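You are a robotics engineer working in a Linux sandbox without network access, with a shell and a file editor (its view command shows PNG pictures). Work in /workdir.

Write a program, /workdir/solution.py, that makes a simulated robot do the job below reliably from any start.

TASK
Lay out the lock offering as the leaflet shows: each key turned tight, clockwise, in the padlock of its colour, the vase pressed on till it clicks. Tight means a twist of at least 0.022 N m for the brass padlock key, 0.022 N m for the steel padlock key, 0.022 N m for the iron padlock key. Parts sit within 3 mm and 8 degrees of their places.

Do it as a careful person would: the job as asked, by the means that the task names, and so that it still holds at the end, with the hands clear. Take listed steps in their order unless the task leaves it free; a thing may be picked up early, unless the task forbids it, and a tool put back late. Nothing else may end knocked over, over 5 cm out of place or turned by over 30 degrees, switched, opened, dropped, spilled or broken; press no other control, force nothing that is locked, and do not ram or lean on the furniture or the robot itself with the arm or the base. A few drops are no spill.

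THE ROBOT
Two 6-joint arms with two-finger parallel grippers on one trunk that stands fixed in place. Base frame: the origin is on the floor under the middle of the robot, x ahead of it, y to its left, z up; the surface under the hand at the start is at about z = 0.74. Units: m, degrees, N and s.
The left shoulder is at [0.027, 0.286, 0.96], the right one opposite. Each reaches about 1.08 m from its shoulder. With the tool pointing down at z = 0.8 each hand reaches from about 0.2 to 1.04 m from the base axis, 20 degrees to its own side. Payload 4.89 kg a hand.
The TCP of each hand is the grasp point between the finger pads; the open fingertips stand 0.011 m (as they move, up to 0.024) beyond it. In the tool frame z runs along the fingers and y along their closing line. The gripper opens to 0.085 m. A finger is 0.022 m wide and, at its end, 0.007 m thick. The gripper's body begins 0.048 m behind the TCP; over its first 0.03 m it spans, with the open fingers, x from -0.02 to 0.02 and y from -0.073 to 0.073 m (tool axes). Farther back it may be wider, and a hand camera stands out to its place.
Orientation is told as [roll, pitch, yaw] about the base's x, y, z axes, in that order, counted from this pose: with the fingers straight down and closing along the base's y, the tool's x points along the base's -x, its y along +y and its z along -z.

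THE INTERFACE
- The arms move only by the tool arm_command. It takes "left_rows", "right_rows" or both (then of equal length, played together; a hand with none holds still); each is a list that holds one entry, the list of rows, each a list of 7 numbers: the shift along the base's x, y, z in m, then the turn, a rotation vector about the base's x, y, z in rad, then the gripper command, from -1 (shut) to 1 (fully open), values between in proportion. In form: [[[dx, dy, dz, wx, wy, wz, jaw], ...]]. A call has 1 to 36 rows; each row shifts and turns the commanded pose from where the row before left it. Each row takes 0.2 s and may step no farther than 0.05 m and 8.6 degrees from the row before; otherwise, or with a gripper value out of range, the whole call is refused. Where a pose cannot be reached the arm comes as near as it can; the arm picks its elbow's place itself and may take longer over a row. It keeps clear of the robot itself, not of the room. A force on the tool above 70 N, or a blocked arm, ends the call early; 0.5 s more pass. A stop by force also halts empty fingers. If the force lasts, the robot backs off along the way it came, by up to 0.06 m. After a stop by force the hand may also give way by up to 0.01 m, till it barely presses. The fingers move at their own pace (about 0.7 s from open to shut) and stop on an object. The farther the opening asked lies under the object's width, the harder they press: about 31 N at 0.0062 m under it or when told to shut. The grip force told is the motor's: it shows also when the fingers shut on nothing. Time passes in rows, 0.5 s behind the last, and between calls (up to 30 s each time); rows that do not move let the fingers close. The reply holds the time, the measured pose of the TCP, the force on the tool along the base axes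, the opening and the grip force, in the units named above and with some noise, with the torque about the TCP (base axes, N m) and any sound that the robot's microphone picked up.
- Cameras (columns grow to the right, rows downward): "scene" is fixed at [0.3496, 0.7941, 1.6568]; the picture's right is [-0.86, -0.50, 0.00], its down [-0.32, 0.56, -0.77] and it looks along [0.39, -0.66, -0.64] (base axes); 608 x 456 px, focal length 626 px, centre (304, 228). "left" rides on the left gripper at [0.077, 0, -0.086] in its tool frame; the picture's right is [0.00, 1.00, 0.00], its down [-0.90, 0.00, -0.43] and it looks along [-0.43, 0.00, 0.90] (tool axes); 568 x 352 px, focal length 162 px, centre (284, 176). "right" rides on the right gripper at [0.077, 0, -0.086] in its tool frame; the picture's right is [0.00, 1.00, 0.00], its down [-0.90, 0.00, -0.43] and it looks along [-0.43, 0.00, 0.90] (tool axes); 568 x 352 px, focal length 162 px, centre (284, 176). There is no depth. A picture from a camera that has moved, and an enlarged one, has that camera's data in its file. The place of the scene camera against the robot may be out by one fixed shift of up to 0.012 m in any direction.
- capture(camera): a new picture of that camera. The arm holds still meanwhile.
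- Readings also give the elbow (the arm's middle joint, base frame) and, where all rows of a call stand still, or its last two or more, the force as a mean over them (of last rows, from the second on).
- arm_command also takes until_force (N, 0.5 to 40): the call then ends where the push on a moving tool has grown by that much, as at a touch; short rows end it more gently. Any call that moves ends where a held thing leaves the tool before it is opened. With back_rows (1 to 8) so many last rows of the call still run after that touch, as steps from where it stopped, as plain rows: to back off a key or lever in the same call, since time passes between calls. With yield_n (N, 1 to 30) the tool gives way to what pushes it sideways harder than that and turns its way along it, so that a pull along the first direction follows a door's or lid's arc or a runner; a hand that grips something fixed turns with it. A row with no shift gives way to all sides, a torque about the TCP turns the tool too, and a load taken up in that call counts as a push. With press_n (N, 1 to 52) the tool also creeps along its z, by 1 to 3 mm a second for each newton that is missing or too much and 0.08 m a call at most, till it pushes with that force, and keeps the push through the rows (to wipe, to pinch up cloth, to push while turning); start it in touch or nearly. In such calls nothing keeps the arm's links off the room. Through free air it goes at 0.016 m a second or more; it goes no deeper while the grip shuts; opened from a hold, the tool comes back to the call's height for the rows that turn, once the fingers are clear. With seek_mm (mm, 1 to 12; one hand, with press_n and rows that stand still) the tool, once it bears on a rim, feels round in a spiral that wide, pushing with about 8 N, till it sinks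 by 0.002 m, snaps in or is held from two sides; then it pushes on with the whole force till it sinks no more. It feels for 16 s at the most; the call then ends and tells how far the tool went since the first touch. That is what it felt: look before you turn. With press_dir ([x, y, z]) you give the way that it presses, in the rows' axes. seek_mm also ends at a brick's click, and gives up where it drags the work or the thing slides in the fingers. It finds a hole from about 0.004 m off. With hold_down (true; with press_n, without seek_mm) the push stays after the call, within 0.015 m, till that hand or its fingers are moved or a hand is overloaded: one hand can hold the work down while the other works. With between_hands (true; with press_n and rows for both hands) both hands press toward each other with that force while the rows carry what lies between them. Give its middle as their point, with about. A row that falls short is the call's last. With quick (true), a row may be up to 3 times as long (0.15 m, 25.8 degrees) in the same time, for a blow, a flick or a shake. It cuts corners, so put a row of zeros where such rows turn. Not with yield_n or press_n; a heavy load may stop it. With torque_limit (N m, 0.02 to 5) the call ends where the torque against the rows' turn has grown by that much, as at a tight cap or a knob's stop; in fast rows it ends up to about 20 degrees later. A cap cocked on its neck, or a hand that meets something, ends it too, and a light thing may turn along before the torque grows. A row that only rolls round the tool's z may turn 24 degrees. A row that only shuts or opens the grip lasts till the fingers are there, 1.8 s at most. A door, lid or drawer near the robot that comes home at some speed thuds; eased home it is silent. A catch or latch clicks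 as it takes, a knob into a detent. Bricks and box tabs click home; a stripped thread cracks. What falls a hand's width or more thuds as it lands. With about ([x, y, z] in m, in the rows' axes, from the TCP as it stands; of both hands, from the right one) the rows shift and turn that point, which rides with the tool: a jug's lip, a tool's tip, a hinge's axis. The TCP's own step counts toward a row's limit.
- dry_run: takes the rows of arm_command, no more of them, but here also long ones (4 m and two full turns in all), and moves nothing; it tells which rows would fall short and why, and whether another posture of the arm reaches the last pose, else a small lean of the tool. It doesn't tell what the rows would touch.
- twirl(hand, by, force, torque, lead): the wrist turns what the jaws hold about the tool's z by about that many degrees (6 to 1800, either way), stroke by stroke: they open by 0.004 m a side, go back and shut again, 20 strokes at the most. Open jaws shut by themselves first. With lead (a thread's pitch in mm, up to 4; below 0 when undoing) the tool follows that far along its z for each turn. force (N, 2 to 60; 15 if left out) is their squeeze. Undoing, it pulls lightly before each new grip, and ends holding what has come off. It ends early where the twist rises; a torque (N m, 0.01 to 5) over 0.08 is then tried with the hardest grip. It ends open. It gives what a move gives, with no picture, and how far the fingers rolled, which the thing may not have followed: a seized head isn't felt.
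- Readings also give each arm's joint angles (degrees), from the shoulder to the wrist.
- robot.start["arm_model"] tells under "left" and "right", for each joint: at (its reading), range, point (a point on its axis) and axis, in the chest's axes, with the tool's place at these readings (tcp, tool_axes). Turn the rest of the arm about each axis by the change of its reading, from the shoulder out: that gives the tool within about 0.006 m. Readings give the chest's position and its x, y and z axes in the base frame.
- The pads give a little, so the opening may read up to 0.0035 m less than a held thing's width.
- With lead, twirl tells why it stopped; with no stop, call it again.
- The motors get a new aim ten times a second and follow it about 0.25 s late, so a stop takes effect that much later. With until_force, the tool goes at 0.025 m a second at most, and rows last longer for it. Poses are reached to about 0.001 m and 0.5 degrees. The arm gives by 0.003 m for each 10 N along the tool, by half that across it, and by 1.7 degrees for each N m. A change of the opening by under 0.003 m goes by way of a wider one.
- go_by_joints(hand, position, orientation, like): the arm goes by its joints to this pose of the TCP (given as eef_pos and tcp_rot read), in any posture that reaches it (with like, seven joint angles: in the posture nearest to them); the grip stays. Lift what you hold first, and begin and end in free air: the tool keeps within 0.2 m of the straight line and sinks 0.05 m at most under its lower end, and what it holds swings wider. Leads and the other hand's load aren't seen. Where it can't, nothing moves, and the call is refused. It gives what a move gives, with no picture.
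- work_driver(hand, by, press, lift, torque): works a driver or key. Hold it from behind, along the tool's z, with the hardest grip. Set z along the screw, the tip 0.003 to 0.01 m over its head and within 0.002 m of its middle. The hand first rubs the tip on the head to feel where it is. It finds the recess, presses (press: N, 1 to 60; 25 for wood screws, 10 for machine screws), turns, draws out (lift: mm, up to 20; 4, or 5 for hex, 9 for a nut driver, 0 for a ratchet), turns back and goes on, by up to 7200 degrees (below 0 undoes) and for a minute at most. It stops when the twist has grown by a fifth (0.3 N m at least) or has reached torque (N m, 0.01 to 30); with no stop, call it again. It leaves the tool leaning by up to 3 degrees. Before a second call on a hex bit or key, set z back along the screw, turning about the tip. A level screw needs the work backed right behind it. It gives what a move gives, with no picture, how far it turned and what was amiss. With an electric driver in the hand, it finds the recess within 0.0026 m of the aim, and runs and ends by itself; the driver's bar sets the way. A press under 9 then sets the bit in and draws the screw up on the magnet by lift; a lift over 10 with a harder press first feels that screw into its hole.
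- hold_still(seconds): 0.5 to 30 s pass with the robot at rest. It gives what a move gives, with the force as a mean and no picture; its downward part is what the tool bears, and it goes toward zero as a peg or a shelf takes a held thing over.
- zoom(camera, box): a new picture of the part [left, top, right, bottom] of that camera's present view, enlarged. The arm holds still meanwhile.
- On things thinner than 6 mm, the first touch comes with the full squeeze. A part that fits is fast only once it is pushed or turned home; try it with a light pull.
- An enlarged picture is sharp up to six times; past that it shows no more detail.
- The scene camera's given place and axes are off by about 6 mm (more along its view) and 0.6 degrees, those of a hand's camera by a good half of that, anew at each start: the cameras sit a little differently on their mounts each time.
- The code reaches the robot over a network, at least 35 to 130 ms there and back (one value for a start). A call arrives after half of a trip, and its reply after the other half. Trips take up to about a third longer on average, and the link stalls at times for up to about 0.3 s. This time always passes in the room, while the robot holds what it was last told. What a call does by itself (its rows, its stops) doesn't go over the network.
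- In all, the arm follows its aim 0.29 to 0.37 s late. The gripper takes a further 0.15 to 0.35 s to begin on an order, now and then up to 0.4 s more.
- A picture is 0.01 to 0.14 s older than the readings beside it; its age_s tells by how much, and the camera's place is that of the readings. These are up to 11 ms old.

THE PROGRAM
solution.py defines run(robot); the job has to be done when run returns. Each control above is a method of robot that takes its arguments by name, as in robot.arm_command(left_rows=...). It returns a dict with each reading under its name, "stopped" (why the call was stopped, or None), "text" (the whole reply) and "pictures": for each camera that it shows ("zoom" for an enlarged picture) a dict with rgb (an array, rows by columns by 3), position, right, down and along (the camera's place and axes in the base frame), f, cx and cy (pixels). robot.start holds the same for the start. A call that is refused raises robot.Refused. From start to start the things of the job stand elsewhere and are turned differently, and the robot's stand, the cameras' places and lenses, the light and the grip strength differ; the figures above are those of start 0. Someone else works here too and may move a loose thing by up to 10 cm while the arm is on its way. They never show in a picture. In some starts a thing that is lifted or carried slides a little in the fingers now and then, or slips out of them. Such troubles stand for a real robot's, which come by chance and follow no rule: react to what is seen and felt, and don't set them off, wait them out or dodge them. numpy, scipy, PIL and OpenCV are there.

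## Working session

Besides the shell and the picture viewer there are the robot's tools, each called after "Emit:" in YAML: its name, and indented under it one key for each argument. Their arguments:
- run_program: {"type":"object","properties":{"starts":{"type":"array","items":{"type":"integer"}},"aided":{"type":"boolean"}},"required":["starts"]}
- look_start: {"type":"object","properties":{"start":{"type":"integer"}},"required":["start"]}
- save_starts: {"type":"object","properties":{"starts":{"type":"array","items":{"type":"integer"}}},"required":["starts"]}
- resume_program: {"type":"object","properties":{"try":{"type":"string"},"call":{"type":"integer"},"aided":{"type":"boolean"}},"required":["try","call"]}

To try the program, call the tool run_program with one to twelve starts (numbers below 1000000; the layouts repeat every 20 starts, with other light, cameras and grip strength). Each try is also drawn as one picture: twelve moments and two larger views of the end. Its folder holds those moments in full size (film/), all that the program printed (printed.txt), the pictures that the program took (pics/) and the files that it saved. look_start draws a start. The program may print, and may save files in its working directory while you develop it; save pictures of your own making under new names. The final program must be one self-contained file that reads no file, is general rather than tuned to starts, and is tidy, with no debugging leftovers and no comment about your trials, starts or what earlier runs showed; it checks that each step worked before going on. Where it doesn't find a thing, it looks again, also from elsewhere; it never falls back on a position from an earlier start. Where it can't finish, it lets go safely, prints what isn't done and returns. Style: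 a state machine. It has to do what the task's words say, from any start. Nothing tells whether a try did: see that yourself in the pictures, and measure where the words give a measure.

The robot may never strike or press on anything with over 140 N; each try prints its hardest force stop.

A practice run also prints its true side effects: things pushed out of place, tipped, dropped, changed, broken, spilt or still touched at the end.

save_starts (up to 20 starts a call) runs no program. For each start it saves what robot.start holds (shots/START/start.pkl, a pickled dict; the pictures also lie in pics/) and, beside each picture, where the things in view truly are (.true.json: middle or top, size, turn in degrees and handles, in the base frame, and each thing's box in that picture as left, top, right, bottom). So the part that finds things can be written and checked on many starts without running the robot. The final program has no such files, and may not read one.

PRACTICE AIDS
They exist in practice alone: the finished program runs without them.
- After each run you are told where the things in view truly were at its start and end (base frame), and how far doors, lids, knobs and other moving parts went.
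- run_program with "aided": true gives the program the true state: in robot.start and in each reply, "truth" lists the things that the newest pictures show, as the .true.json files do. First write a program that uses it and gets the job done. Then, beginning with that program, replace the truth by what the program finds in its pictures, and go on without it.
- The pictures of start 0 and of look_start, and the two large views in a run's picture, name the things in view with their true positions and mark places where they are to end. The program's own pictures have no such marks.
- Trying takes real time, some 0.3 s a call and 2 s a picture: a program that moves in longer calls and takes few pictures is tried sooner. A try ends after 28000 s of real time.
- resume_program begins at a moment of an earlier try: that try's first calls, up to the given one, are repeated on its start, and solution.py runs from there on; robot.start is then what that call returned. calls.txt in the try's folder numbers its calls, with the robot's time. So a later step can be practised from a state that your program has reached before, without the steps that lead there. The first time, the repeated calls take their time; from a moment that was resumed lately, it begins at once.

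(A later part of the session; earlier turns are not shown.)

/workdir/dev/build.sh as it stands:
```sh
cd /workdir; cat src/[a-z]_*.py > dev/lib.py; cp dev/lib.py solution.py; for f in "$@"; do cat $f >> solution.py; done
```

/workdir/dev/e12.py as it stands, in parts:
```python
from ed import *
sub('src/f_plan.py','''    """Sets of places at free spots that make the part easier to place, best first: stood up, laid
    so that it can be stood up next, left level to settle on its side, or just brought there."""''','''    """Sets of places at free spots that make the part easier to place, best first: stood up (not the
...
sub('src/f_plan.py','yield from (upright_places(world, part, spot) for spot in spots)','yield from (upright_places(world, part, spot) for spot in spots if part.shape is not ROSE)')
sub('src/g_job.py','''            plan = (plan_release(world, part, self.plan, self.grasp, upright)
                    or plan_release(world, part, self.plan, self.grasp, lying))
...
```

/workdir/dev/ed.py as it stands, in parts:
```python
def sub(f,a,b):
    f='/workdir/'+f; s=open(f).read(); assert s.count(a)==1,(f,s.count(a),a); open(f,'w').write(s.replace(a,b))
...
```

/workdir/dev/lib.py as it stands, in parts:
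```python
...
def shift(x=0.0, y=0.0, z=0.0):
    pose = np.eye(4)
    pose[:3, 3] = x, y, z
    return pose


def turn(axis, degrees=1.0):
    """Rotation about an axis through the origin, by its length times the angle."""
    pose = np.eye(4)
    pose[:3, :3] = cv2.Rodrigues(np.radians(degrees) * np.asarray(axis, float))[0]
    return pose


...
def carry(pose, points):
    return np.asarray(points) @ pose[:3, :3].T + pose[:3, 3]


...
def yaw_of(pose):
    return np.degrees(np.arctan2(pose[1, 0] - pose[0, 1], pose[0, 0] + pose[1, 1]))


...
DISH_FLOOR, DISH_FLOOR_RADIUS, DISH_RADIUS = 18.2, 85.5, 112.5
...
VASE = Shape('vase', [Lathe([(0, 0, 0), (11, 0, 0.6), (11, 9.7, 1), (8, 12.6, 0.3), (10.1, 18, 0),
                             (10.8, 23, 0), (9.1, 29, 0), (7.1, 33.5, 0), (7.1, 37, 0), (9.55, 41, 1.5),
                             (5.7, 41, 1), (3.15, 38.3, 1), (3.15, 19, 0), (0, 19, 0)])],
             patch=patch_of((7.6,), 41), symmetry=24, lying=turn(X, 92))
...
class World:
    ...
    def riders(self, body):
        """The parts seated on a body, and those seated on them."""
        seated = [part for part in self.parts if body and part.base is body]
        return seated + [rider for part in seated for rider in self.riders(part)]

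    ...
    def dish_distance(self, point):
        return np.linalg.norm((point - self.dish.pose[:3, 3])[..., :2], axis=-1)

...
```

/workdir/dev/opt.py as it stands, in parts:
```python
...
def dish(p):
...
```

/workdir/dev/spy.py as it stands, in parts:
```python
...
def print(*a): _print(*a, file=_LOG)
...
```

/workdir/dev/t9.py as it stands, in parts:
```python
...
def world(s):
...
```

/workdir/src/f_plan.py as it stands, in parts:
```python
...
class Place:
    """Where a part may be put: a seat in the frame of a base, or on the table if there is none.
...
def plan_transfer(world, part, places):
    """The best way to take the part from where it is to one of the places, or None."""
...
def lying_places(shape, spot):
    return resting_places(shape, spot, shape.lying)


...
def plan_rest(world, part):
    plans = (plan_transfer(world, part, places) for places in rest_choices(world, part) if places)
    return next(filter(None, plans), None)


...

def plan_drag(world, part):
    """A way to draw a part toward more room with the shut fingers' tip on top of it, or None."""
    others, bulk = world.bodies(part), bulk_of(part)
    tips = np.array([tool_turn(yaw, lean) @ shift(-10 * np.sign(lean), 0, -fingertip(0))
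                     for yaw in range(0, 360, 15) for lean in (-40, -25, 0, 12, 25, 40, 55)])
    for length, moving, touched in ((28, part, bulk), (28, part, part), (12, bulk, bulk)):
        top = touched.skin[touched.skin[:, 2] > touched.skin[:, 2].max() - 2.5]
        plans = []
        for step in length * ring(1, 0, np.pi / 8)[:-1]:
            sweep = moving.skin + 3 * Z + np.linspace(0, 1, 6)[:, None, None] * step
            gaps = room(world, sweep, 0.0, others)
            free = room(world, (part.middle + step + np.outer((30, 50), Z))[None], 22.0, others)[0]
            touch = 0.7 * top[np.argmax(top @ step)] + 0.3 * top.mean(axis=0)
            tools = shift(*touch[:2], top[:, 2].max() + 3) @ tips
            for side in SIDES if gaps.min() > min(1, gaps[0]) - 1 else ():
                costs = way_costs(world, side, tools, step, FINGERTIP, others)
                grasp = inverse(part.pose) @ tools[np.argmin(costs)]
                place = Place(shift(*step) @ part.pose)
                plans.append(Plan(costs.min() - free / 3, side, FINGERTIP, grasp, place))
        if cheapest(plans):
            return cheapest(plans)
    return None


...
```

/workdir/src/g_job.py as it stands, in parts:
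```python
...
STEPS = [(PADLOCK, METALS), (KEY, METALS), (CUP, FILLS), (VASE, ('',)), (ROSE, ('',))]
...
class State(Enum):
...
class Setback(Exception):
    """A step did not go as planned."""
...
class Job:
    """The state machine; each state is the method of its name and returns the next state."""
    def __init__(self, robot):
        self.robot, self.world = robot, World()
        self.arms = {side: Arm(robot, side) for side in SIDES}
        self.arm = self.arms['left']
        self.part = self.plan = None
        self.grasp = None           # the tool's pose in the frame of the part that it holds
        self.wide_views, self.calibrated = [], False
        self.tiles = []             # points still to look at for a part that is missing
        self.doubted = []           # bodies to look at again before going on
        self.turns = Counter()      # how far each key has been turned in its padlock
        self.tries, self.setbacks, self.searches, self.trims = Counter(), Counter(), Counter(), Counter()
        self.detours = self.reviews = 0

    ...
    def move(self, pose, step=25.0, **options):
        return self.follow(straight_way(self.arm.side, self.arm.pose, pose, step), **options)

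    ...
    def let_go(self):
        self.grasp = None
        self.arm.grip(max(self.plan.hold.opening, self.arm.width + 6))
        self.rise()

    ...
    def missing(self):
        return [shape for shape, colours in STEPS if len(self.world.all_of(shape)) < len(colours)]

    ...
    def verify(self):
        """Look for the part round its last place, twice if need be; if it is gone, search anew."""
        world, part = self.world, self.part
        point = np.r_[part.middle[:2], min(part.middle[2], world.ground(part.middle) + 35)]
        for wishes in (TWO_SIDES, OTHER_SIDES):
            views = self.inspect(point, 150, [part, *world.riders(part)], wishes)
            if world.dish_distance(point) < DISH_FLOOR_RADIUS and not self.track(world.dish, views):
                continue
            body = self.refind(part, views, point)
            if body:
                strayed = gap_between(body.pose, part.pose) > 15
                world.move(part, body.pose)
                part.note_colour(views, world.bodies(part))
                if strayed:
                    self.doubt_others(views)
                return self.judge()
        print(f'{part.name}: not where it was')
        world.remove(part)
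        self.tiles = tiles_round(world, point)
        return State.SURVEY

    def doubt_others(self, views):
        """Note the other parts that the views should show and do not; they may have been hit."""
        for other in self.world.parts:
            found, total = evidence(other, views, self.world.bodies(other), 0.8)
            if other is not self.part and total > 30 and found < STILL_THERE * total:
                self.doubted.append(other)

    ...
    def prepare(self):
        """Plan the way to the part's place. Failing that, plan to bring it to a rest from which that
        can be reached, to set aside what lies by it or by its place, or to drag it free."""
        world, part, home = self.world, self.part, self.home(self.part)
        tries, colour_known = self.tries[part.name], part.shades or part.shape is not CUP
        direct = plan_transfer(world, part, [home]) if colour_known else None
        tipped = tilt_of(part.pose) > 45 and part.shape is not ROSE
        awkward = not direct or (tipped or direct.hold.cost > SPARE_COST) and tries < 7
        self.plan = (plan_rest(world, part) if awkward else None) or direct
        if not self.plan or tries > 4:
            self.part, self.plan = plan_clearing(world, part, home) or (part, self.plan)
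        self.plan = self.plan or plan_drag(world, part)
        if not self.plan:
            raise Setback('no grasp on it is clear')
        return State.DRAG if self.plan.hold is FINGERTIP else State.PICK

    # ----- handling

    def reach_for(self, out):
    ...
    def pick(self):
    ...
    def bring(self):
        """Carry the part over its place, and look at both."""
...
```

```bash
cd /workdir/dev; python3 - <<'EOF'
from ed import *
sub('src/f_plan.py','''def plan_drag(world, part):''','''def plan_unseating(world, part):
    """A seated part without which the part could be taken, with a way to set it aside; or None."""
    for other in world.parts:
        liftable = other.base is world.dish and not other.fast and not world.riders(other)
        plan = liftable and np.linalg.norm(other.middle - part.middle) < 60 and plan_rest(world, other)
        if plan:
            seat, other.pose = other.pose, plan.place.pose
            freed = plan_rest(world, part)
            other.pose = seat
            if freed:
                return other, plan
    return None


def plan_drag(world, part):''')
sub('src/g_job.py','''        self.doubted = []           # bodies to look at again before going on
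''','''        self.doubted = []           # bodies to look at again before going on
        self.hemmed_in = None       # a part to take from the dish while its neighbour is out of its seat
''')
sub('src/g_job.py','''                return State.SURVEY
        for shape, colours in STEPS:
            for lost in self.missing():''','''                return State.SURVEY
        freed, self.hemmed_in = self.hemmed_in, None
        plan = freed in world.parts and plan_rest(world, freed)
        if plan:
            self.part, self.plan = freed, plan
            return State.PICK
        for shape, colours in STEPS:
            for lost in self.missing():''')
sub('src/g_job.py','''        can be reached, to set aside what lies by it or by its place, or to drag it free."""''',
'''        can be reached, to set aside what lies by it or by its place, to drag it free, or to lift out a
        seated part that hems it in."""''')
sub('src/g_job.py','''        self.plan = self.plan or plan_drag(world, part)
        if not self.plan:
            raise Setback('no grasp on it is clear')
''','''        self.plan = self.plan or plan_drag(world, part)
        if not self.plan:
            unseating = plan_unseating(world, part)
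            if not unseating:
                raise Setback('no grasp on it is clear')
            (self.part, self.plan), self.hemmed_in = unseating, part
''')
EOF
cat > pocket.py <<'EOF'


# ======== development only: let the vase go, lying, just over a pocket of the dish
_POCKET = []
_prep0 = Job.prepare
def _pp(self):
    part, w = self.part, self.world
    if part.shape is VASE and not _POCKET and w.dish_distance(part.middle) > 140:
        rng = np.random.default_rng(); _POCKET.append(1)
        places = []
        for k in rng.permutation(6):
            a = 60 * k + 30 + (3 if k % 2 else -3) * 0
            spot = carry(w.dish.pose @ turn(Z, a), (78, 0, DISH_FLOOR + 22))
            places = [Place(shift(*spot) @ turn(Z, yaw_of(w.dish.pose) + a + f) @ lying_places(VASE, (0, 0, 0))[0].pose) for f in (0, 180)]
            plan = plan_transfer(w, part, places)
            if plan: break
        print('   POCKET', a, bool(plan))
        if plan:
            self.plan = plan; self.pick(); self.bring()
            self.move(plan.place.pose @ self.grasp, 6, until_force=5)
            self.let_go(); w.move(part, shift(z=-22) @ plan.place.pose)
            return State.VERIFY
    return _prep0(self)
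Job.prepare = _pp
EOF
cd ..; sh dev/build.sh; python3 dev/lint.py; sh dev/build.sh dev/spy.py dev/pocket.py dev/resume.py; sed -n 528,533p runs/037_start298/calls.txt
```

```text
unused local local_edges eye
unused survey 1850
unused verify 1945
unused choose 2008
unused prepare 2079
unused pick 2131
unused tighten 2210
unused straighten 2241
unused recover 2254
unused review 2284
unused finish 2304
2312 lines; >110: 0 >120: []
528 944.9 s arm_command
529 947.7 s arm_command
530 947.8 s zoom
531 951.3 s arm_command
532 951.4 s zoom
533 967.5 s arm_command
```

Emit:
resume_program:
  try: "037_start298"
  call: 531
  aided: true

```text
start 298: the program ran to its end; ended at 1422 s after 219 calls; force stops 0; side effects: none; picture: runs/039_start298/film.png
truly, at the start (base frame, m): copper lock dish middle [0.685, 0.065, 0.769], turned -90.0 degrees; brass padlock middle [0.589, 0.348, 0.752], turned 57.0 degrees; steel padlock middle [0.486, 0.173, 0.749], turned 122.0 degrees; iron padlock middle [0.576, 0.215, 0.758], turned -11.0 degrees; kumkum cup middle [0.496, 0.104, 0.754], turned -3.0 degrees; turmeric cup middle [0.418, 0.053, 0.754], turned -144.0 degrees; rice cup middle [0.685, -0.103, 0.763], turned 178.0 degrees; pink rose middle [0.641, -0.241, 0.766], turned -4.0 degrees; brass padlock key middle [0.777, -0.13, 0.775], turned -90.0 degrees; steel padlock key middle [0.777, -0.175, 0.775], turned -90.0 degrees; iron padlock key middle [0.777, -0.085, 0.775], turned -90.0 degrees; brass bud vase middle [0.858, -0.145, 0.751], turned 76.0 degrees; blue felt board middle [0.685, 0.065, 0.754], turned -90.0 degrees; lock offering leaflet middle [0.939, 0.081, 0.873], turned -87.0 degrees
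truly, at the end (base frame, m): copper lock dish middle [0.685, 0.065, 0.769], turned -90.0 degrees; brass padlock middle [0.743, 0.065, 0.776], turned -1.0 degrees; steel padlock middle [0.658, 0.114, 0.776], turned 120.0 degrees; iron padlock middle [0.657, 0.016, 0.776], turned -120.0 degrees; kumkum cup middle [0.717, 0.12, 0.781], turned -4.0 degrees; turmeric cup middle [0.717, 0.01, 0.781], turned -145.0 degrees; rice cup middle [0.622, 0.066, 0.781], turned 178.0 degrees; pink rose middle [0.685, 0.066, 0.817], turned -4.0 degrees; brass padlock key middle [0.733, 0.065, 0.795], turned -178.0 degrees; steel padlock key middle [0.663, 0.106, 0.795], turned 121.0 degrees; iron padlock key middle [0.662, 0.024, 0.795], turned 61.0 degrees; brass bud vase middle [0.685, 0.065, 0.792], turned 95.0 degrees
The lock offering is laid out. calls 216 t 1422
```

```bash
cd /workdir; cp solution.py /tmp/pocket_build.py; cp dev/clean_037.py solution.py; grep -v '^    \(padlock\|key\|cup\) \|track dish' runs/039_start298/log.txt | cut -c1-170
```

```text
== survey #0 t=0 
   dish (685.5,65.4,749.2) yaw -0.5 tilt 0.2  err [-0.5  0.4  0.7] [copper lock dish yaw -90.0 tilt 0] [array([-0.2,  1.3,  1.1]), array([0. , 4.2, 5. ])]
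== search #13 t=974 
   recognise [ 644. -244.  760.] rose 0.65
   recognise [ 840. -144.  760.] vase 0.65
    rose (641.2,-240.4,740.0) yaw -0.0 tilt 0.0  err [0.2 0.6 0.5] [pink rose yaw -4.0 tilt 0] []
    vase (838.1,-142.2,751.4) yaw 83.9 tilt 92.0  err [ 0.5  0.6 -0.3] [brass bud vase yaw 76.0 tilt 91] []
   POCKET 90 True
== pick #21 t=992 vase
   track vase True 0.69 d [-0.3  0.2 -0. ] -0.4 err [ 0.1  0.6 -0.3] [bra
    (837.1,-141.7,822.5) yaw 83.4 tilt 92.0  err [-0.6 -0.  -0.2] [brass bud vase yaw 76.0 tilt 91] w 41.2
== bring #36 t=1022 vase
   load 0.70 d [-0.5  0.3  2.3] rot [ 0.7 -0.   0.5] err [ 0.2 -0.2 -0.2] [brass bud vase yaw 87.0 tilt 91]
    (667.7,143.1,870.7) yaw 89.1 tilt 92.6  err [ 0.2 -0.2 -0.2] [brass bud vase yaw 87.0 tilt 91] w 41.2
== verify #41 t=1034 vase
   judge 0.48
    (666.0,143.3,778.8) yaw 86.8 tilt 92.0  err [0.5 0.2 1.1] [brass bud vase yaw 78.0 tilt 94] w 84.9
== prepare #45 t=1041 vase
   plan right cost 0.0 hold 23,12,0.0,29.6 lean 0 swing 0 to (490.0,-45.0,740.0) yaw 0.0 tilt 0.0 cpu 69.5
== pick #45 t=1041 kumkum cup
   track cup True 0.85 d [-0.   0.8 -0.1] -0.0 err [0.4 0.4 0.1] [kumkum
    (717.8,121.0,838.0) yaw 59.3 tilt 0.5  err [-0.3 -0.   0.5] [kumkum cup yaw -3.0 tilt 0] w 29.3
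== bring #55 t=1090 kumkum cup
   load 0.96 d [-0.3  0.1  2.9] rot [-0.1 -0.4  0. ] err [ 0.2  0.4 -0.1] [kumkum cup yaw -3.0 tilt 0]
    (488.2,-46.5,807.4) yaw 0.2 tilt 0.3  err [ 0.2  0.4 -0.1] [kumkum cup yaw -3.0 tilt 0] w 29.3
== put #57 t=1093 kumkum cup
   load 0.95 d [-0.3 -0.4  0.6] rot [-0.   0.1 -0. ] err [-0.4  1.   0.1] [kumkum cup yaw -4.0 tilt 0]
   #64 stop=stopped in row 6 (right hand): the force on the tool changed by as much as  heard=None F=[0.1, -0.2, 0.8] M=[0.03, 0.0, 0.01] z=0.7775 w=0.0293
== verify #66 t=1108 kumkum cup
   judge 0.84
    (490.6,-44.6,740.0) yaw 0.0 tilt 0.0  err [-0.4  0.4 -0.5] [kumkum cup yaw -3.0 tilt 0] w 84.9
== pick #70 t=1118 vase
   track vase True 0.65 d [ 0.3 -0.5 -0.1] 2.0 err [0.8 0.5 0.9] [brass 
    (665.0,143.2,849.7) yaw 88.9 tilt 92.0  err [-0.5 -0.2  0.9] [brass bud vase yaw 80.0 tilt 93] w 41.1
== bring #83 t=1168 vase
   load 0.64 d [-0.   0.3  0.1] rot [1.2 0.  0.7] err [ 0.1 -0.4 -0.2] [brass bud vase yaw -1.0 tilt 94]
    (451.2,107.5,822.0) yaw 28.9 tilt 93.4  err [ 0.1 -0.4 -0.2] [brass bud vase yaw -1.0 tilt 94] w 41.1
== put #85 t=1171 vase
   load 0.69 d [-0.2  0.1  0.1] rot [0.6 0.  0.4] err [-0.2 -0.8  0.3] [brass bud vase yaw 10.0 tilt 92]
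   #89 stop=stopped in row 5 (left hand): the force on the tool changed by as much as w heard=None F=[0.4, 0.1, 0.1] M=[0.05, 0.03, 0.0] z=0.7761 w=0.0411
== verify #91 t=1182 vase
   judge 0.60
    (453.7,108.8,751.4) yaw 29.8 tilt 92.0  err [-0.1 -0.   0.7] [brass bud vase yaw 21.0 tilt 94] w 85.3
== prepare #95 t=1189 kumkum cup
   plan left cost 0.0 hold 23,12,0.0,29.6 lean 0 swing 0 to (717.5,119.6,767.7) yaw 59.3 tilt 0.3 cpu 0.3
== pick #95 t=1189 kumkum cup
   track cup True 0.90 d [ 0.4 -0.1  0.1] -0.0 err [-0.   0.3 -0.4] [kum
    (490.4,-42.9,810.5) yaw -0.0 tilt 0.0  err [ 0.4  0.1 -0. ] [kumkum cup yaw -4.0 tilt 0] w 29.4
== bring #110 t=1214 kumkum cup
   load 0.90 d [-0.4 -0.4 -0. ] rot [ 0.4 -0.  -0. ] err [ 1.  -0.  -0.5] [kumkum cup yaw -5.0 tilt 0]
    (718.0,117.0,837.0) yaw 59.0 tilt 0.1  err [-0.  -0.  -0.5] [kumkum cup yaw -5.0 tilt 0] w 29.4
== put #113 t=1217 kumkum cup
   load 0.87 d [ 0.   0.1 -0.3] rot [0.1 0.2 0. ] err [0.5 0.2 0.1] [kumkum cup yaw -4.0 tilt 0]
   #119 stop=stopped in row 10 (left hand): the force on the tool changed by as much as  heard=None F=[1.4, 0.6, 1.1] M=[0.04, -0.01, 0.03] z=0.8017 w=0.0294
== verify #121 t=1232 kumkum cup
   judge 0.67
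kumkum cup: 0.6 mm off, -0.3 mm up, tilted 1.0, turned 0.0
    (717.5,120.4,767.3) yaw 59.5 tilt 1.1  err [ 0.6  0.2 -0.2] [kumkum cup yaw -4.0 tilt 0] w 84.7
== prepare #125 t=1239 vase
   plan right cost 7.2 hold 23,4,5,21 lean 47 swing 0 to (490.0,-45.0,740.0) yaw 0.0 tilt 0.0 cpu 1.8
== pick #125 t=1239 vase
   track vase True 0.79 d [ 0.1 -0.3 -0.1] 0.5 err [ 0.1 -0.2  0.7] [bra
    (454.6,108.5,822.7) yaw 30.4 tilt 91.8  err [-0.  -0.2  1. ] [brass bud vase yaw 21.0 tilt 94] w 20.0
== bring #139 t=1268 vase
   load 0.82 d [-0.5 -0.2  0.4] rot [ 0.  1. -0.] err [-0.1 -0.3  0.4] [brass bud vase yaw 99.0 tilt 2]
    (489.7,-47.0,809.9) yaw 0.0 tilt 0.9  err [-0.1 -0.3  0.4] [brass bud vase yaw 99.0 tilt 2] w 20.0
== put #141 t=1274 vase
   load 0.79 d [0.  0.4 0.2] rot [-0.1 -0.1  0.1] err [ 0.7 -0.7 -0.2] [brass bud vase yaw 99.0 tilt 1]
   #145 stop=stopped in row 5 (right hand): the force on the tool changed by as much as  heard=None F=[0.6, 0.1, 1.0] M=[-0.03, -0.04, -0.02] z=0.7736 w=0.02
== verify #147 t=1286 vase
   judge 0.72
    (489.8,-44.9,740.0) yaw -0.0 tilt 0.0  err [-0.2  0.1 -0.5] [brass bud vase yaw 99.0 tilt 0] w 85.1
== prepare #151 t=1292 vase
   plan left cost 0.0 hold 23,8,0.0,21 lean 0 swing 0 to (685.7,65.3,771.3) yaw -0.5 tilt 0.2 cpu 0.3
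== pick #151 t=1292 vase
   track vase True 0.87 d [ 0.1  0.3 -0. ] 0.0 err [-0.1  0.4 -0.5] [bra
    (489.4,-44.3,810.8) yaw 0.0 tilt 0.0  err [-0.6  0.7  0.3] [brass bud vase yaw 99.0 tilt 0] w 21.5
== bring #162 t=1316 vase
   load 0.78 d [ 0.1 -0.2  0.2] rot [-0.2  0.2 -0. ] err [-0.1  0.2  0. ] [brass bud vase yaw 95.0 tilt 0]
    (685.8,65.2,841.5) yaw 0.0 tilt 0.3  err [-0.1  0.2  0. ] [brass bud vase yaw 95.0 tilt 0] w 20.9
== put #165 t=1319 vase
   load 0.79 d [0.  0.2 0.1] rot [-0.   0.2 -0. ] err [-0.8  0.7  0.1] [brass bud vase yaw 94.0 tilt 1]
   #172 stop=None heard=snap F=[-3.0, 1.3, 9.7] M=[0.02, 0.11, -0.01] z=0.8098 w=0.0209
== verify #174 t=1337 vase
   judge 0.65
vase: 0.2 mm off, 0.0 mm up, tilted 0.8, turned 0.0
    (685.3,65.3,771.9) yaw -0.7 tilt 0.7  err [0.5 0.2 0.4] [brass bud vase yaw 95.0 tilt 0] w 85.1
== prepare #178 t=1346 rose
   plan left cost 0.5 hold 43,12,0.0,35.6 lean 15 swing 0 to (685.5,65.2,790.6) yaw -0.7 tilt 0.7 cpu 0.2
== pick #178 t=1346 rose
   track rose True 0.87 d [-0.4 -1.5 -0. ] 0.0 err [-0.1 -0.9  0.5] [pin
    (640.4,-243.3,810.8) yaw 0.0 tilt 0.1  err [ 0.4 -1.3  0.3] [pink rose yaw -4.0 tilt 0] w 36.1
== bring #191 t=1371 rose
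   load 0.81 d [ 1.  -0.5 -1.3] rot [ 0.7  2.3 -0.2] err [ 0.6 -0.8  0.6] [pink rose yaw -4.0 tilt 1]
   track vase True 0.75 d [ 0.3 -0.  -0.1] 0.0 err [0.7 0.2 0.3] [brass 
    (685.2,67.4,861.2) yaw -0.4 tilt 2.8  err [ 0.6 -0.8  0.6] [pink rose yaw -4.0 tilt 1] w 36.1
== put #196 t=1378 rose
   load 0.76 d [-0.5  0.  -0.6] rot [-0.2 -0.3  0. ] err [-0.2 -0.7  1.8] [pink rose yaw -4.0 tilt 2]
   track vase True 0.73 d [-0.  0. -0.] 0.0 err [0.6 0.3 0.3] [brass 
   #202 stop=stopped in row 22 (left hand): the force on the tool changed by as much as  heard=None F=[-0.4, -0.9, 0.6] M=[-0.02, 0.01, -0.02] z=0.8433 w=0.0361
== verify #204 t=1397 rose
   judge 0.70
rose: 1.5 mm off, -0.3 mm up, tilted 4.3, turned 0.0
    (685.6,65.2,790.4) yaw -0.7 tilt 0.3  err [ 0.7 -0.8 -0.1] [pink rose yaw -4.0 tilt 3] w 85.3
== review #208 t=1403 
== finish #214 t=1414 
The lock offering is laid out.
calls 216 t 1422
```

```bash
cd /workdir; sh dev/build.sh; cp solution.py dev/clean_040.py; md5sum solution.py; diff dev/clean_037.py solution.py; python3 -m py_compile solution.py && echo ok
```

```text
360e81546906373b2d54ce4967bb53d6  solution.py
1244c1244
<     cost = SPARE_COST + 1 / depth
---
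>     cost = SPARE_COST + (1 / depth if depth > 1 else 1 - depth / 2)
1267c1267,1269
<            *spare_holds(5, 22), *spare_holds(20.5, 41, spins=(90,), slant=90)],
---
>            *spare_holds(5, 22), *spare_holds(20.5, 41, spins=(90,), slant=90),
>            *spare_holds(20.5, 41, -2, 4, spins=(90,), slant=90),
>            *spare_holds(20.5, 41, -4, 4, spins=(90,), slant=90)],
1514a1517,1530
> def plan_unseating(world, part):
>     """A seated part without which the part could be taken, with a way to set it aside; or None."""
>     for other in world.parts:
>         liftable = other.base is world.dish and not other.fast and not world.riders(other)
>         plan = liftable and np.linalg.norm(other.middle - part.middle) < 60 and plan_rest(world, other)
>         if plan:
>             seat, other.pose = other.pose, plan.place.pose
>             freed = plan_rest(world, part)
>             other.pose = seat
>             if freed:
>                 return other, plan
>     return None
> 
> 
1637a1654
>         self.hemmed_in = None       # a part to take from the dish while its neighbour is out of its seat
2001a2019,2023
>         freed, self.hemmed_in = self.hemmed_in, None
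>         plan = freed in world.parts and plan_rest(world, freed)
>         if plan:
>             self.part, self.plan = freed, plan
>             return State.PICK
2059c2081,2082
<         can be reached, to set aside what lies by it or by its place, or to drag it free."""
---
>         can be reached, to set aside what lies by it or by its place, to drag it free, or to lift out a
>         seated part that hems it in."""
2070c2093,2096
<             raise Setback('no grasp on it is clear')
---
>             unseating = plan_unseating(world, part)
>             if not unseating:
>                 raise Setback('no grasp on it is clear')
>             (self.part, self.plan), self.hemmed_in = unseating, part
ok
```

Emit:
run_program:
  starts: [300,301,302,303,304,305,306,307,308,309,310,318]

```text
start 300: the program ran to its end; ended at 1281 s after 702 calls; force stops 0; side effects: none; picture: runs/040_start300/film.png
truly, at the start (base frame, m): copper lock dish middle [0.835, -0.035, 0.769], turned -90.0 degrees; brass padlock middle [0.918, 0.134, 0.758], turned 70.0 degrees; steel padlock middle [0.701, 0.124, 0.757], turned -80.0 degrees; iron padlock middle [0.747, 0.222, 0.758], turned -75.0 degrees; kumkum cup middle [0.995, -0.28, 0.754], turned 68.0 degrees; turmeric cup middle [0.604, -0.13, 0.754], turned -28.0 degrees; rice cup middle [0.709, -0.384, 0.754], turned 26.0 degrees; pink rose middle [0.681, 0.011, 0.766], turned 67.0 degrees; brass padlock key middle [0.927, -0.23, 0.775], turned -90.0 degrees; steel padlock key middle [0.927, -0.275, 0.775], turned -90.0 degrees; iron padlock key middle [0.927, -0.185, 0.775], turned -90.0 degrees; brass bud vase middle [0.619, -0.196, 0.761], turned 20.0 degrees; blue felt board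 middle [0.835, -0.035, 0.754], turned -90.0 degrees
truly, at the end (base frame, m): copper lock dish middle [0.834, -0.035, 0.769], turned -91.0 degrees; brass padlock middle [0.891, -0.036, 0.776], turned -1.0 degrees; steel padlock middle [0.806, 0.014, 0.776], turned 120.0 degrees; iron padlock middle [0.805, -0.084, 0.776], turned -121.0 degrees; kumkum cup middle [0.865, 0.02, 0.781], turned -79.0 degrees; turmeric cup middle [0.865, -0.09, 0.781], turned -29.0 degrees; rice cup middle [0.771, -0.034, 0.781], turned 25.0 degrees; pink rose middle [0.834, -0.034, 0.817], turned 67.0 degrees; brass padlock key middle [0.881, -0.036, 0.795], turned 180.0 degrees; steel padlock key middle [0.811, 0.006, 0.795], turned 119.0 degrees; iron padlock key middle [0.81, -0.076, 0.795], turned 60.0 degrees; brass bud vase middle [0.834, -0.035, 0.792], turned 19.0 degrees
iron padlock: 0.8 mm off, -0.6 mm up, tilted 0.4, turned -0.2
brass padlock: 0.2 mm off, -0.5 mm up, tilted 0.3, turned 0.1
steel padlock: 0.8 mm off, -0.4 mm up, tilted 0.5, turned -0.1
steel key: 0.3 mm off, 0.2 mm up, tilted 2.8, turned -1.4
steel key: turned by 188 degrees, to a twist of 0.155 N m
steel key: 0.2 mm off, 0.4 mm up, tilted 0.9, turned -0.3
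steel padlock: 0.6 mm off, -0.5 mm up, tilted 0.3, turned -6.9
steel padlock: 0.7 mm off, -0.4 mm up, tilted 0.6, turned 0.5
brass key: 0.4 mm off, 0.0 mm up, tilted 1.9, turned 0.9
brass key: turned by 77 degrees, to a twist of -0.010 N m
brass key: 0.1 mm off, 0.8 mm up, tilted 2.9, turned -75.5
brass key: turned by 110 degrees, to a twist of 0.100 N m
brass key: 0.3 mm off, -0.1 mm up, tilted 2.4, turned 0.0
brass padlock: 0.7 mm off, -0.7 mm up, tilted 0.3, turned -6.1
brass padlock: 0.6 mm off, -0.6 mm up, tilted 0.4, turned 0.2
iron key: 0.8 mm off, 2.3 mm up, tilted 1.1, turned 2.1
iron key: turned by 190 degrees, to a twist of 0.069 N m
iron key: 0.9 mm off, 1.2 mm up, tilted 4.5, turned 2.1
iron padlock: 0.4 mm off, -0.5 mm up, tilted 0.1, turned -6.5
iron padlock: 0.8 mm off, -0.5 mm up, tilted 0.3, turned 0.1
turmeric cup: 0.4 mm off, -0.5 mm up, tilted 1.8, turned 0.0
kumkum cup: 0.6 mm off, -0.3 mm up, tilted 0.9, turned 0.0
rice cup: 0.5 mm off, -0.2 mm up, tilted 0.3, turned 0.0
vase: 0.3 mm off, -0.4 mm up, tilted 0.3, turned 0.0
rose: 0.7 mm off, -0.3 mm up, tilted 3.0, turned 0.0
The lock offering is laid out.

start 301: the program ran to its end; ended at 1221 s after 624 calls; force stops 0; side effects: none; picture: runs/040_start301/film.png
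truly, at the start (base frame, m): copper lock dish middle [0.711, -0.014, 0.769], turned 90.0 degrees; brass padlock middle [0.787, 0.206, 0.758], turned -129.0 degrees; steel padlock middle [0.668, 0.22, 0.758], turned 67.0 degrees; iron padlock middle [0.481, 0.026, 0.749], turned -148.0 degrees; kumkum cup middle [0.652, -0.222, 0.763], turned -99.0 degrees; turmeric cup middle [0.477, -0.039, 0.754], turned 177.0 degrees; rice cup middle [0.952, -0.27, 0.754], turned 141.0 degrees; pink rose middle [0.637, -0.335, 0.766], turned -168.0 degrees; brass padlock key middle [0.777, -0.23, 0.775], turned -90.0 degrees; steel padlock key middle [0.777, -0.275, 0.775], turned -90.0 degrees; iron padlock key middle [0.777, -0.185, 0.775], turned -90.0 degrees; brass bud vase middle [0.568, 0.12, 0.769], turned 80.0 degrees
truly, at the end (base frame, m): copper lock dish middle [0.71, -0.014, 0.769], turned 90.0 degrees; brass padlock middle [0.653, -0.014, 0.776], turned -178.0 degrees; steel padlock middle [0.738, -0.063, 0.776], turned -59.0 degrees; iron padlock middle [0.739, 0.036, 0.776], turned 60.0 degrees; kumkum cup middle [0.678, -0.068, 0.781], turned -100.0 degrees; turmeric cup middle [0.678, 0.041, 0.781], turned 177.0 degrees; rice cup middle [0.773, -0.014, 0.781], turned 156.0 degrees; pink rose middle [0.711, -0.014, 0.817], turned -171.0 degrees; brass padlock key middle [0.663, -0.013, 0.795], turned -178.0 degrees; steel padlock key middle [0.733, -0.055, 0.795], turned 120.0 degrees; iron padlock key middle [0.734, 0.028, 0.795], turned 62.0 degrees; brass bud vase middle [0.71, -0.014, 0.792], turned 80.0 degrees
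brass padlock: 0.4 mm off, -0.3 mm up, tilted 1.3, turned -0.8
steel padlock, pick: the fingers closed to 0.0 mm
steel padlock: not where it was
iron padlock: 0.4 mm off, -0.2 mm up, tilted 0.4, turned -0.0
steel padlock: 0.9 mm off, -0.7 mm up, tilted 0.4, turned -0.0
steel key: 0.2 mm off, 1.0 mm up, tilted 1.8, turned -1.0
steel key: turned by 187 degrees, to a twist of 0.064 N m
steel key: 0.1 mm off, 0.4 mm up, tilted 1.8, turned -0.8
steel padlock: 0.6 mm off, -0.7 mm up, tilted 0.3, turned -6.4
steel padlock: 0.6 mm off, -0.4 mm up, tilted 1.4, turned 1.8
brass key: 0.3 mm off, 0.5 mm up, tilted 1.4, turned -3.4
brass key: turned by 183 degrees, to a twist of 0.100 N m
brass key: 0.1 mm off, 0.2 mm up, tilted 2.6, turned -4.7
brass padlock: 0.4 mm off, -0.9 mm up, tilted 1.0, turned -1.6
iron key: 0.6 mm off, 0.3 mm up, tilted 2.7, turned 1.7
iron key: turned by 188 degrees, to a twist of 0.080 N m
iron key: 0.7 mm off, 0.6 mm up, tilted 6.3, turned -19.5
iron padlock: 0.6 mm off, -0.5 mm up, tilted 0.5, turned -7.0
iron padlock: 0.6 mm off, -0.6 mm up, tilted 0.3, turned 0.2
kumkum cup: 0.6 mm off, -0.4 mm up, tilted 1.2, turned 0.0
turmeric cup: 0.7 mm off, -0.3 mm up, tilted 1.7, turned 0.0
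rice cup: 0.6 mm off, -0.6 mm up, tilted 1.2, turned 0.0
vase: 0.3 mm off, -0.5 mm up, tilted 0.8, turned 0.0
rose: 0.8 mm off, 1.0 mm up, tilted 4.0, turned 0.0
brass padlock: 0.7 mm off, -0.5 mm up, tilted 0.8, turned -6.5
brass padlock: 0.7 mm off, -0.4 mm up, tilted 0.9, turned 0.9
The lock offering is laid out.

start 302: the program ran to its end; ended at 1139 s after 636 calls; force stops 0; side effects: none; picture: runs/040_start302/film.png
truly, at the start (base frame, m): copper lock dish middle [0.64, 0.026, 0.769], turned -91.0 degrees; brass padlock middle [0.58, 0.201, 0.758], turned -6.0 degrees; steel padlock middle [0.724, 0.293, 0.759], turned -139.0 degrees; iron padlock middle [0.441, 0.136, 0.749], turned -56.0 degrees; kumkum cup middle [0.606, -0.146, 0.763], turned -18.0 degrees; turmeric cup middle [0.376, -0.16, 0.754], turned -155.0 degrees; rice cup middle [0.524, -0.316, 0.754], turned -95.0 degrees; pink rose middle [0.458, 0.061, 0.766], turned 17.0 degrees; brass padlock key middle [0.728, -0.171, 0.775], turned -91.0 degrees; steel padlock key middle [0.727, -0.216, 0.775], turned -91.0 degrees; iron padlock key middle [0.729, -0.126, 0.775], turned -91.0 degrees; brass bud vase middle [0.406, -0.003, 0.761], turned -90.0 degrees; blue felt board middle [0.64, 0.026, 0.754], turned -91.0 degrees; lock offering leaflet middle [0.903, -0.027, 0.873], turned -92.0 degrees
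truly, at the end (base frame, m): copper lock dish middle [0.641, 0.027, 0.769], turned -91.0 degrees; brass padlock middle [0.697, 0.024, 0.776], turned -2.0 degrees; steel padlock middle [0.614, 0.077, 0.776], turned 120.0 degrees; iron padlock middle [0.61, -0.022, 0.776], turned -121.0 degrees; kumkum cup middle [0.674, 0.08, 0.781], turned -20.0 degrees; turmeric cup middle [0.671, -0.028, 0.781], turned -156.0 degrees; rice cup middle [0.578, 0.028, 0.781], turned -95.0 degrees; pink rose middle [0.64, 0.027, 0.817], turned 16.0 degrees; brass padlock key middle [0.687, 0.025, 0.795], turned 1.0 degrees; steel padlock key middle [0.619, 0.068, 0.795], turned 120.0 degrees; iron padlock key middle [0.616, -0.013, 0.795], turned 59.0 degrees; brass bud vase middle [0.641, 0.027, 0.792], turned -92.0 degrees
brass padlock: 0.3 mm off, -0.7 mm up, tilted 1.6, turned 0.4
iron padlock: 0.0 mm off, -0.2 mm up, tilted 0.2, turned -0.1
steel padlock: 0.7 mm off, -0.2 mm up, tilted 0.4, turned -0.4
steel key: 0.2 mm off, 0.8 mm up, tilted 1.6, turned 1.6
steel key: turned by 188 degrees, to a twist of 0.091 N m
steel key: 0.2 mm off, 0.5 mm up, tilted 1.9, turned 0.2
steel padlock: 0.2 mm off, -0.3 mm up, tilted 0.3, turned -6.4
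steel padlock: 0.5 mm off, -0.4 mm up, tilted 0.8, turned 1.2
brass key: 0.1 mm off, 0.3 mm up, tilted 3.3, turned 0.8
brass key: turned by 185 degrees, to a twist of 0.064 N m
brass key: 0.1 mm off, 0.1 mm up, tilted 3.4, turned 1.5
brass padlock: 0.8 mm off, -0.6 mm up, tilted 1.4, turned -5.4
brass padlock: 0.9 mm off, -0.9 mm up, tilted 2.0, turned 0.4
iron key: 0.6 mm off, 1.4 mm up, tilted 3.7, turned 2.6
iron key: turned by 189 degrees, to a twist of 0.075 N m
iron key: 0.0 mm off, 0.1 mm up, tilted 1.8, turned 0.0
iron padlock: 0.3 mm off, -0.4 mm up, tilted 0.2, turned -5.6
iron padlock: 0.8 mm off, -0.3 mm up, tilted 1.5, turned 0.9
kumkum cup: 0.8 mm off, -0.5 mm up, tilted 1.5, turned 0.0
turmeric cup: 0.5 mm off, -0.5 mm up, tilted 1.4, turned 0.0
rice cup: 0.6 mm off, -0.3 mm up, tilted 0.8, turned 0.0
vase: 0.0 mm off, -0.2 mm up, tilted 0.4, turned 0.0
rose: 2.0 mm off, -0.0 mm up, tilted 4.2, turned 0.0
The lock offering is laid out.

start 303: the program ran to its end; ended at 1780 s after 924 calls; force stops 0; side effects: none; picture: runs/040_start303/film.png
truly, at the start (base frame, m): copper lock dish middle [0.685, 0.115, 0.769], turned -90.0 degrees; brass padlock middle [0.8, 0.286, 0.758], turned 110.0 degrees; steel padlock middle [0.531, 0.342, 0.751], turned 179.0 degrees; iron padlock middle [0.709, 0.407, 0.749], turned -8.0 degrees; kumkum cup middle [0.456, 0.069, 0.754], turned -177.0 degrees; turmeric cup middle [0.703, -0.257, 0.754], turned 93.0 degrees; rice cup middle [0.423, -0.038, 0.754], turned 147.0 degrees; pink rose middle [0.626, -0.185, 0.766], turned -60.0 degrees; brass padlock key middle [0.777, -0.08, 0.775], turned -90.0 degrees; steel padlock key middle [0.777, -0.125, 0.775], turned -90.0 degrees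; iron padlock key middle [0.777, -0.035, 0.775], turned -90.0 degrees; brass bud vase middle [0.76, -0.212, 0.761], turned 65.0 degrees; blue felt board middle [0.685, 0.115, 0.754], turned -90.0 degrees
truly, at the end (base frame, m): copper lock dish middle [0.685, 0.116, 0.769], turned -90.0 degrees; brass padlock middle [0.741, 0.115, 0.776], turned -1.0 degrees; steel padlock middle [0.656, 0.166, 0.776], turned 120.0 degrees; iron padlock middle [0.656, 0.067, 0.776], turned -119.0 degrees; kumkum cup middle [0.717, 0.17, 0.781], turned 55.0 degrees; turmeric cup middle [0.716, 0.062, 0.781], turned 93.0 degrees; rice cup middle [0.622, 0.117, 0.781], turned 97.0 degrees; pink rose middle [0.685, 0.117, 0.817], turned -60.0 degrees; brass padlock key middle [0.731, 0.115, 0.795], turned -179.0 degrees; steel padlock key middle [0.661, 0.158, 0.795], turned 121.0 degrees; iron padlock key middle [0.661, 0.076, 0.795], turned 59.0 degrees; brass bud vase middle [0.685, 0.116, 0.792], turned 65.0 degrees
steel padlock: 0.6 mm off, -0.4 mm up, tilted 0.1, turned 0.3
iron padlock: 0.3 mm off, -0.5 mm up, tilted 0.6, turned -0.0
brass padlock: 0.7 mm off, -0.6 mm up, tilted 1.9, turned 0.8
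steel key: 0.1 mm off, 0.5 mm up, tilted 1.0, turned 1.3
steel key: turned by 189 degrees, to a twist of 0.105 N m
steel key: 0.2 mm off, -0.0 mm up, tilted 1.5, turned 2.1
steel padlock: 0.7 mm off, -0.4 mm up, tilted 0.1, turned -7.0
steel padlock: 0.7 mm off, -0.6 mm up, tilted 0.4, turned 0.3
brass key: 0.6 mm off, 0.2 mm up, tilted 1.0, turned 1.1
brass key: turned by 186 degrees, to a twist of 0.094 N m
brass key: 0.3 mm off, 0.3 mm up, tilted 3.5, turned 1.0
brass padlock: 0.6 mm off, -0.5 mm up, tilted 1.5, turned -4.8
brass padlock: 0.9 mm off, -0.8 mm up, tilted 2.2, turned 0.6
iron key: 1.2 mm off, 2.9 mm up, tilted 6.6, turned 4.3
iron key: turned by 193 degrees, to a twist of 0.078 N m
iron key: 0.2 mm off, -0.0 mm up, tilted 2.2, turned -0.5
iron padlock: 0.2 mm off, -0.4 mm up, tilted 0.3, turned -6.0
iron padlock: 0.2 mm off, -0.6 mm up, tilted 0.9, turned 0.5
turmeric cup: 0.4 mm off, -0.6 mm up, tilted 0.8, turned 0.0
kumkum cup, pick: it slipped out of the fingers
rice cup, pick: it slipped out of the fingers
rice cup: not where it was
kumkum cup: 1.2 mm off, -0.5 mm up, tilted 1.5, turned 0.0
rice cup, bring: it slipped out of the fingers
rice cup: not where it was
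brass padlock: 1.0 mm off, -1.0 mm up, tilted 2.3, turned 0.3
iron padlock: 0.3 mm off, -0.7 mm up, tilted 0.7, turned 0.5
steel padlock: 0.5 mm off, -0.6 mm up, tilted 0.5, turned 0.1
kumkum cup: 0.4 mm off, -0.2 mm up, tilted 2.6, turned 0.0
turmeric cup: 0.6 mm off, -0.7 mm up, tilted 1.5, turned 0.0
rice cup: 0.3 mm off, -0.2 mm up, tilted 1.1, turned 0.0
vase: 0.1 mm off, -0.5 mm up, tilted 0.7, turned 0.0
rose: 0.5 mm off, 0.0 mm up, tilted 6.8, turned 0.0
The lock offering is laid out.

start 304: the program ran to its end; ended at 1484 s after 753 calls; force stops 0; side effects: none; picture: runs/040_start304/film.png
truly, at the start (base frame, m): copper lock dish middle [0.8, 0.069, 0.769], turned -90.0 degrees; brass padlock middle [0.861, 0.35, 0.755], turned -48.0 degrees; steel padlock middle [0.701, 0.297, 0.758], turned -50.0 degrees; iron padlock middle [0.586, 0.062, 0.749], turned 176.0 degrees; kumkum cup middle [0.955, -0.193, 0.754], turned 112.0 degrees; turmeric cup middle [0.734, -0.234, 0.754], turned -6.0 degrees; rice cup middle [0.563, -0.233, 0.754], turned 150.0 degrees; pink rose middle [0.672, -0.117, 0.775], turned 88.0 degrees; brass padlock key middle [0.891, -0.126, 0.775], turned -90.0 degrees; steel padlock key middle [0.891, -0.171, 0.775], turned -90.0 degrees; iron padlock key middle [0.892, -0.081, 0.775], turned -90.0 degrees; brass bud vase middle [0.787, -0.256, 0.761], turned 131.0 degrees; blue felt board middle [0.8, 0.069, 0.754], turned -90.0 degrees
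truly, at the end (base frame, m): copper lock dish middle [0.8, 0.069, 0.769], turned -90.0 degrees; brass padlock middle [0.857, 0.069, 0.776], turned 0.0 degrees; steel padlock middle [0.771, 0.118, 0.776], turned 120.0 degrees; iron padlock middle [0.771, 0.02, 0.776], turned -119.0 degrees; kumkum cup middle [0.831, 0.124, 0.781], turned 79.0 degrees; turmeric cup middle [0.832, 0.015, 0.781], turned -35.0 degrees; rice cup middle [0.737, 0.07, 0.781], turned 153.0 degrees; pink rose middle [0.8, 0.068, 0.817], turned 87.0 degrees; brass padlock key middle [0.847, 0.069, 0.795], turned 180.0 degrees; steel padlock key middle [0.776, 0.11, 0.795], turned 119.0 degrees; iron padlock key middle [0.776, 0.028, 0.795], turned 62.0 degrees; brass bud vase middle [0.8, 0.069, 0.792], turned 130.0 degrees
steel padlock, bring: it slipped out of the fingers
steel padlock: 0.7 mm off, -0.1 mm up, tilted 0.6, turned 0.0
brass padlock: 0.6 mm off, -0.7 mm up, tilted 1.1, turned 0.2
iron padlock: 0.5 mm off, -0.3 mm up, tilted 0.4, turned -0.2
steel key: 0.1 mm off, 0.5 mm up, tilted 1.1, turned -1.1
steel key: turned by 188 degrees, to a twist of 0.073 N m
steel key: 0.0 mm off, 0.3 mm up, tilted 1.5, turned -0.6
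steel padlock: 0.7 mm off, -0.4 mm up, tilted 0.4, turned -6.9
steel padlock: 0.9 mm off, -0.3 mm up, tilted 1.0, turned 0.2
brass key: 0.3 mm off, 0.6 mm up, tilted 1.0, turned -0.3
brass key: turned by 143 degrees, to a twist of 0.003 N m
brass key: 0.3 mm off, 0.7 mm up, tilted 1.0, turned 40.2
brass key: turned by 44 degrees, to a twist of 0.095 N m
brass key: 0.3 mm off, 0.3 mm up, tilted 1.3, turned -0.1
brass padlock: 0.8 mm off, -0.9 mm up, tilted 0.8, turned -6.0
brass padlock: 0.3 mm off, -0.7 mm up, tilted 2.1, turned 0.7
iron key: 1.6 mm off, 3.9 mm up, tilted 5.9, turned 4.4
iron key: turned by 191 degrees, to a twist of 0.063 N m
iron key: 0.1 mm off, -0.2 mm up, tilted 3.2, turned 0.8
iron padlock: 0.5 mm off, -0.4 mm up, tilted 0.5, turned -6.1
iron padlock: 0.5 mm off, -0.6 mm up, tilted 0.4, turned 0.9
kumkum cup, bring: it slipped out of the fingers
kumkum cup: not where it was
rice cup: 0.8 mm off, -0.4 mm up, tilted 0.8, turned 0.0
turmeric cup: 0.7 mm off, -0.3 mm up, tilted 1.4, turned 0.0
kumkum cup: 0.7 mm off, -0.2 mm up, tilted 1.2, turned 0.0
vase: 0.1 mm off, -0.1 mm up, tilted 0.6, turned 0.0
rose: 2.4 mm off, -0.3 mm up, tilted 4.8, turned 0.0
The lock offering is laid out.

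start 305: the program ran to its end; ended at 1131 s after 639 calls; force stops 0; side effects: none; picture: runs/040_start305/film.png
truly, at the start (base frame, m): copper lock dish middle [0.74, -0.078, 0.769], turned -90.0 degrees; brass padlock middle [0.53, 0.05, 0.749], turned 115.0 degrees; steel padlock middle [0.743, 0.151, 0.758], turned -131.0 degrees; iron padlock middle [0.663, 0.156, 0.758], turned -121.0 degrees; kumkum cup middle [0.668, -0.28, 0.763], turned -175.0 degrees; turmeric cup middle [0.56, -0.238, 0.754], turned -164.0 degrees; rice cup middle [0.658, -0.379, 0.754], turned -152.0 degrees; pink rose middle [0.54, -0.101, 0.766], turned 153.0 degrees; brass padlock key middle [0.833, -0.272, 0.775], turned -90.0 degrees; steel padlock key middle [0.834, -0.317, 0.775], turned -90.0 degrees; iron padlock key middle [0.833, -0.227, 0.775], turned -90.0 degrees; brass bud vase middle [0.809, -0.397, 0.761], turned -8.0 degrees; blue felt board middle [0.74, -0.078, 0.754], turned -90.0 degrees
truly, at the end (base frame, m): copper lock dish middle [0.743, -0.077, 0.769], turned -90.0 degrees; brass padlock middle [0.799, -0.077, 0.776], turned 0.0 degrees; steel padlock middle [0.714, -0.028, 0.776], turned 119.0 degrees; iron padlock middle [0.714, -0.126, 0.776], turned -119.0 degrees; kumkum cup middle [0.774, -0.023, 0.781], turned -175.0 degrees; turmeric cup middle [0.774, -0.131, 0.781], turned -165.0 degrees; rice cup middle [0.68, -0.077, 0.781], turned -152.0 degrees; pink rose middle [0.743, -0.077, 0.817], turned 153.0 degrees; brass padlock key middle [0.789, -0.077, 0.795], turned 180.0 degrees; steel padlock key middle [0.719, -0.037, 0.795], turned 119.0 degrees; iron padlock key middle [0.719, -0.118, 0.795], turned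 62.0 degrees; brass bud vase middle [0.743, -0.077, 0.792], turned -8.0 degrees
iron padlock: 0.2 mm off, -0.5 mm up, tilted 0.2, turned 0.1
steel padlock: 0.7 mm off, -0.2 mm up, tilted 0.3, turned -0.7
brass padlock: 0.3 mm off, -1.0 mm up, tilted 0.5, turned -0.2
steel key: 0.3 mm off, 0.4 mm up, tilted 2.0, turned -0.5
steel key: turned by 187 degrees, to a twist of 0.074 N m
steel key: 0.1 mm off, 0.4 mm up, tilted 2.1, turned -0.2
steel padlock: 0.7 mm off, -0.6 mm up, tilted 0.5, turned -6.7
steel padlock: 0.2 mm off, -0.3 mm up, tilted 0.2, turned -0.9
brass key: 0.3 mm off, 0.4 mm up, tilted 0.7, turned 0.1
brass key: turned by 186 degrees, to a twist of 0.144 N m
brass key: 0.2 mm off, 0.1 mm up, tilted 1.0, turned -0.4
brass padlock: 0.7 mm off, -0.9 mm up, tilted 0.4, turned -6.3
brass padlock: 0.9 mm off, -0.5 mm up, tilted 1.2, turned -0.4
iron key: 0.8 mm off, -0.5 mm up, tilted 2.6, turned 1.4
iron key: turned by 187 degrees, to a twist of 0.091 N m
iron key: 0.4 mm off, -0.5 mm up, tilted 1.6, turned 1.0
iron padlock: 0.4 mm off, -0.4 mm up, tilted 0.2, turned -6.2
iron padlock: 0.4 mm off, -0.4 mm up, tilted 1.0, turned 1.1
rice cup: 0.6 mm off, -0.2 mm up, tilted 2.1, turned 0.0
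kumkum cup: 0.4 mm off, -0.8 mm up, tilted 1.1, turned 0.0
turmeric cup: 0.8 mm off, -0.5 mm up, tilted 1.5, turned 0.0
vase: 0.4 mm off, -0.9 mm up, tilted 0.5, turned 0.0
rose: 0.4 mm off, 1.2 mm up, tilted 1.1, turned 0.0
The lock offering is laid out.

start 306: the program ran to its end; ended at 1107 s after 610 calls; force stops 0; side effects: none; picture: runs/040_start306/film.png
truly, at the start (base frame, m): copper lock dish middle [0.835, -0.035, 0.769], turned -90.0 degrees; brass padlock middle [0.733, 0.172, 0.758], turned 99.0 degrees; steel padlock middle [0.813, 0.146, 0.758], turned 110.0 degrees; iron padlock middle [0.788, 0.247, 0.754], turned 7.0 degrees; kumkum cup middle [0.762, -0.295, 0.763], turned -157.0 degrees; turmeric cup middle [0.656, -0.23, 0.754], turned -153.0 degrees; rice cup middle [0.744, -0.357, 0.754], turned -141.0 degrees; pink rose middle [1.011, -0.307, 0.766], turned -23.0 degrees; brass padlock key middle [0.927, -0.23, 0.775], turned -90.0 degrees; steel padlock key middle [0.927, -0.275, 0.775], turned -90.0 degrees; iron padlock key middle [0.927, -0.185, 0.775], turned -90.0 degrees; brass bud vase middle [0.891, -0.256, 0.769], turned 101.0 degrees; blue felt board middle [0.835, -0.035, 0.754], turned -90.0 degrees
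truly, at the end (base frame, m): copper lock dish middle [0.835, -0.034, 0.769], turned -90.0 degrees; brass padlock middle [0.892, -0.034, 0.776], turned -1.0 degrees; steel padlock middle [0.807, 0.015, 0.776], turned 120.0 degrees; iron padlock middle [0.807, -0.083, 0.776], turned -121.0 degrees; kumkum cup middle [0.867, 0.02, 0.781], turned 128.0 degrees; turmeric cup middle [0.867, -0.089, 0.781], turned -154.0 degrees; rice cup middle [0.773, -0.034, 0.781], turned -141.0 degrees; pink rose middle [0.836, -0.035, 0.817], turned -23.0 degrees; brass padlock key middle [0.882, -0.034, 0.795], turned 180.0 degrees; steel padlock key middle [0.811, 0.007, 0.795], turned 121.0 degrees; iron padlock key middle [0.812, -0.075, 0.795], turned 59.0 degrees; brass bud vase middle [0.835, -0.034, 0.792], turned 101.0 degrees
brass padlock: 0.5 mm off, -0.4 mm up, tilted 0.3, turned 1.4
steel padlock: 0.6 mm off, -0.3 mm up, tilted 0.3, turned -0.7
iron padlock: 0.3 mm off, 0.1 mm up, tilted 0.6, turned -0.2
steel key: 0.1 mm off, 0.5 mm up, tilted 0.9, turned 1.1
steel key: turned by 189 degrees, to a twist of 0.115 N m
steel key: 0.3 mm off, 0.6 mm up, tilted 1.2, turned 1.0
steel padlock: 0.5 mm off, -0.4 mm up, tilted 0.1, turned -6.4
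steel padlock: 0.9 mm off, -0.5 mm up, tilted 1.2, turned 0.2
brass key: 0.4 mm off, 0.2 mm up, tilted 1.8, turned 1.6
brass key: turned by 78 degrees, to a twist of 0.003 N m
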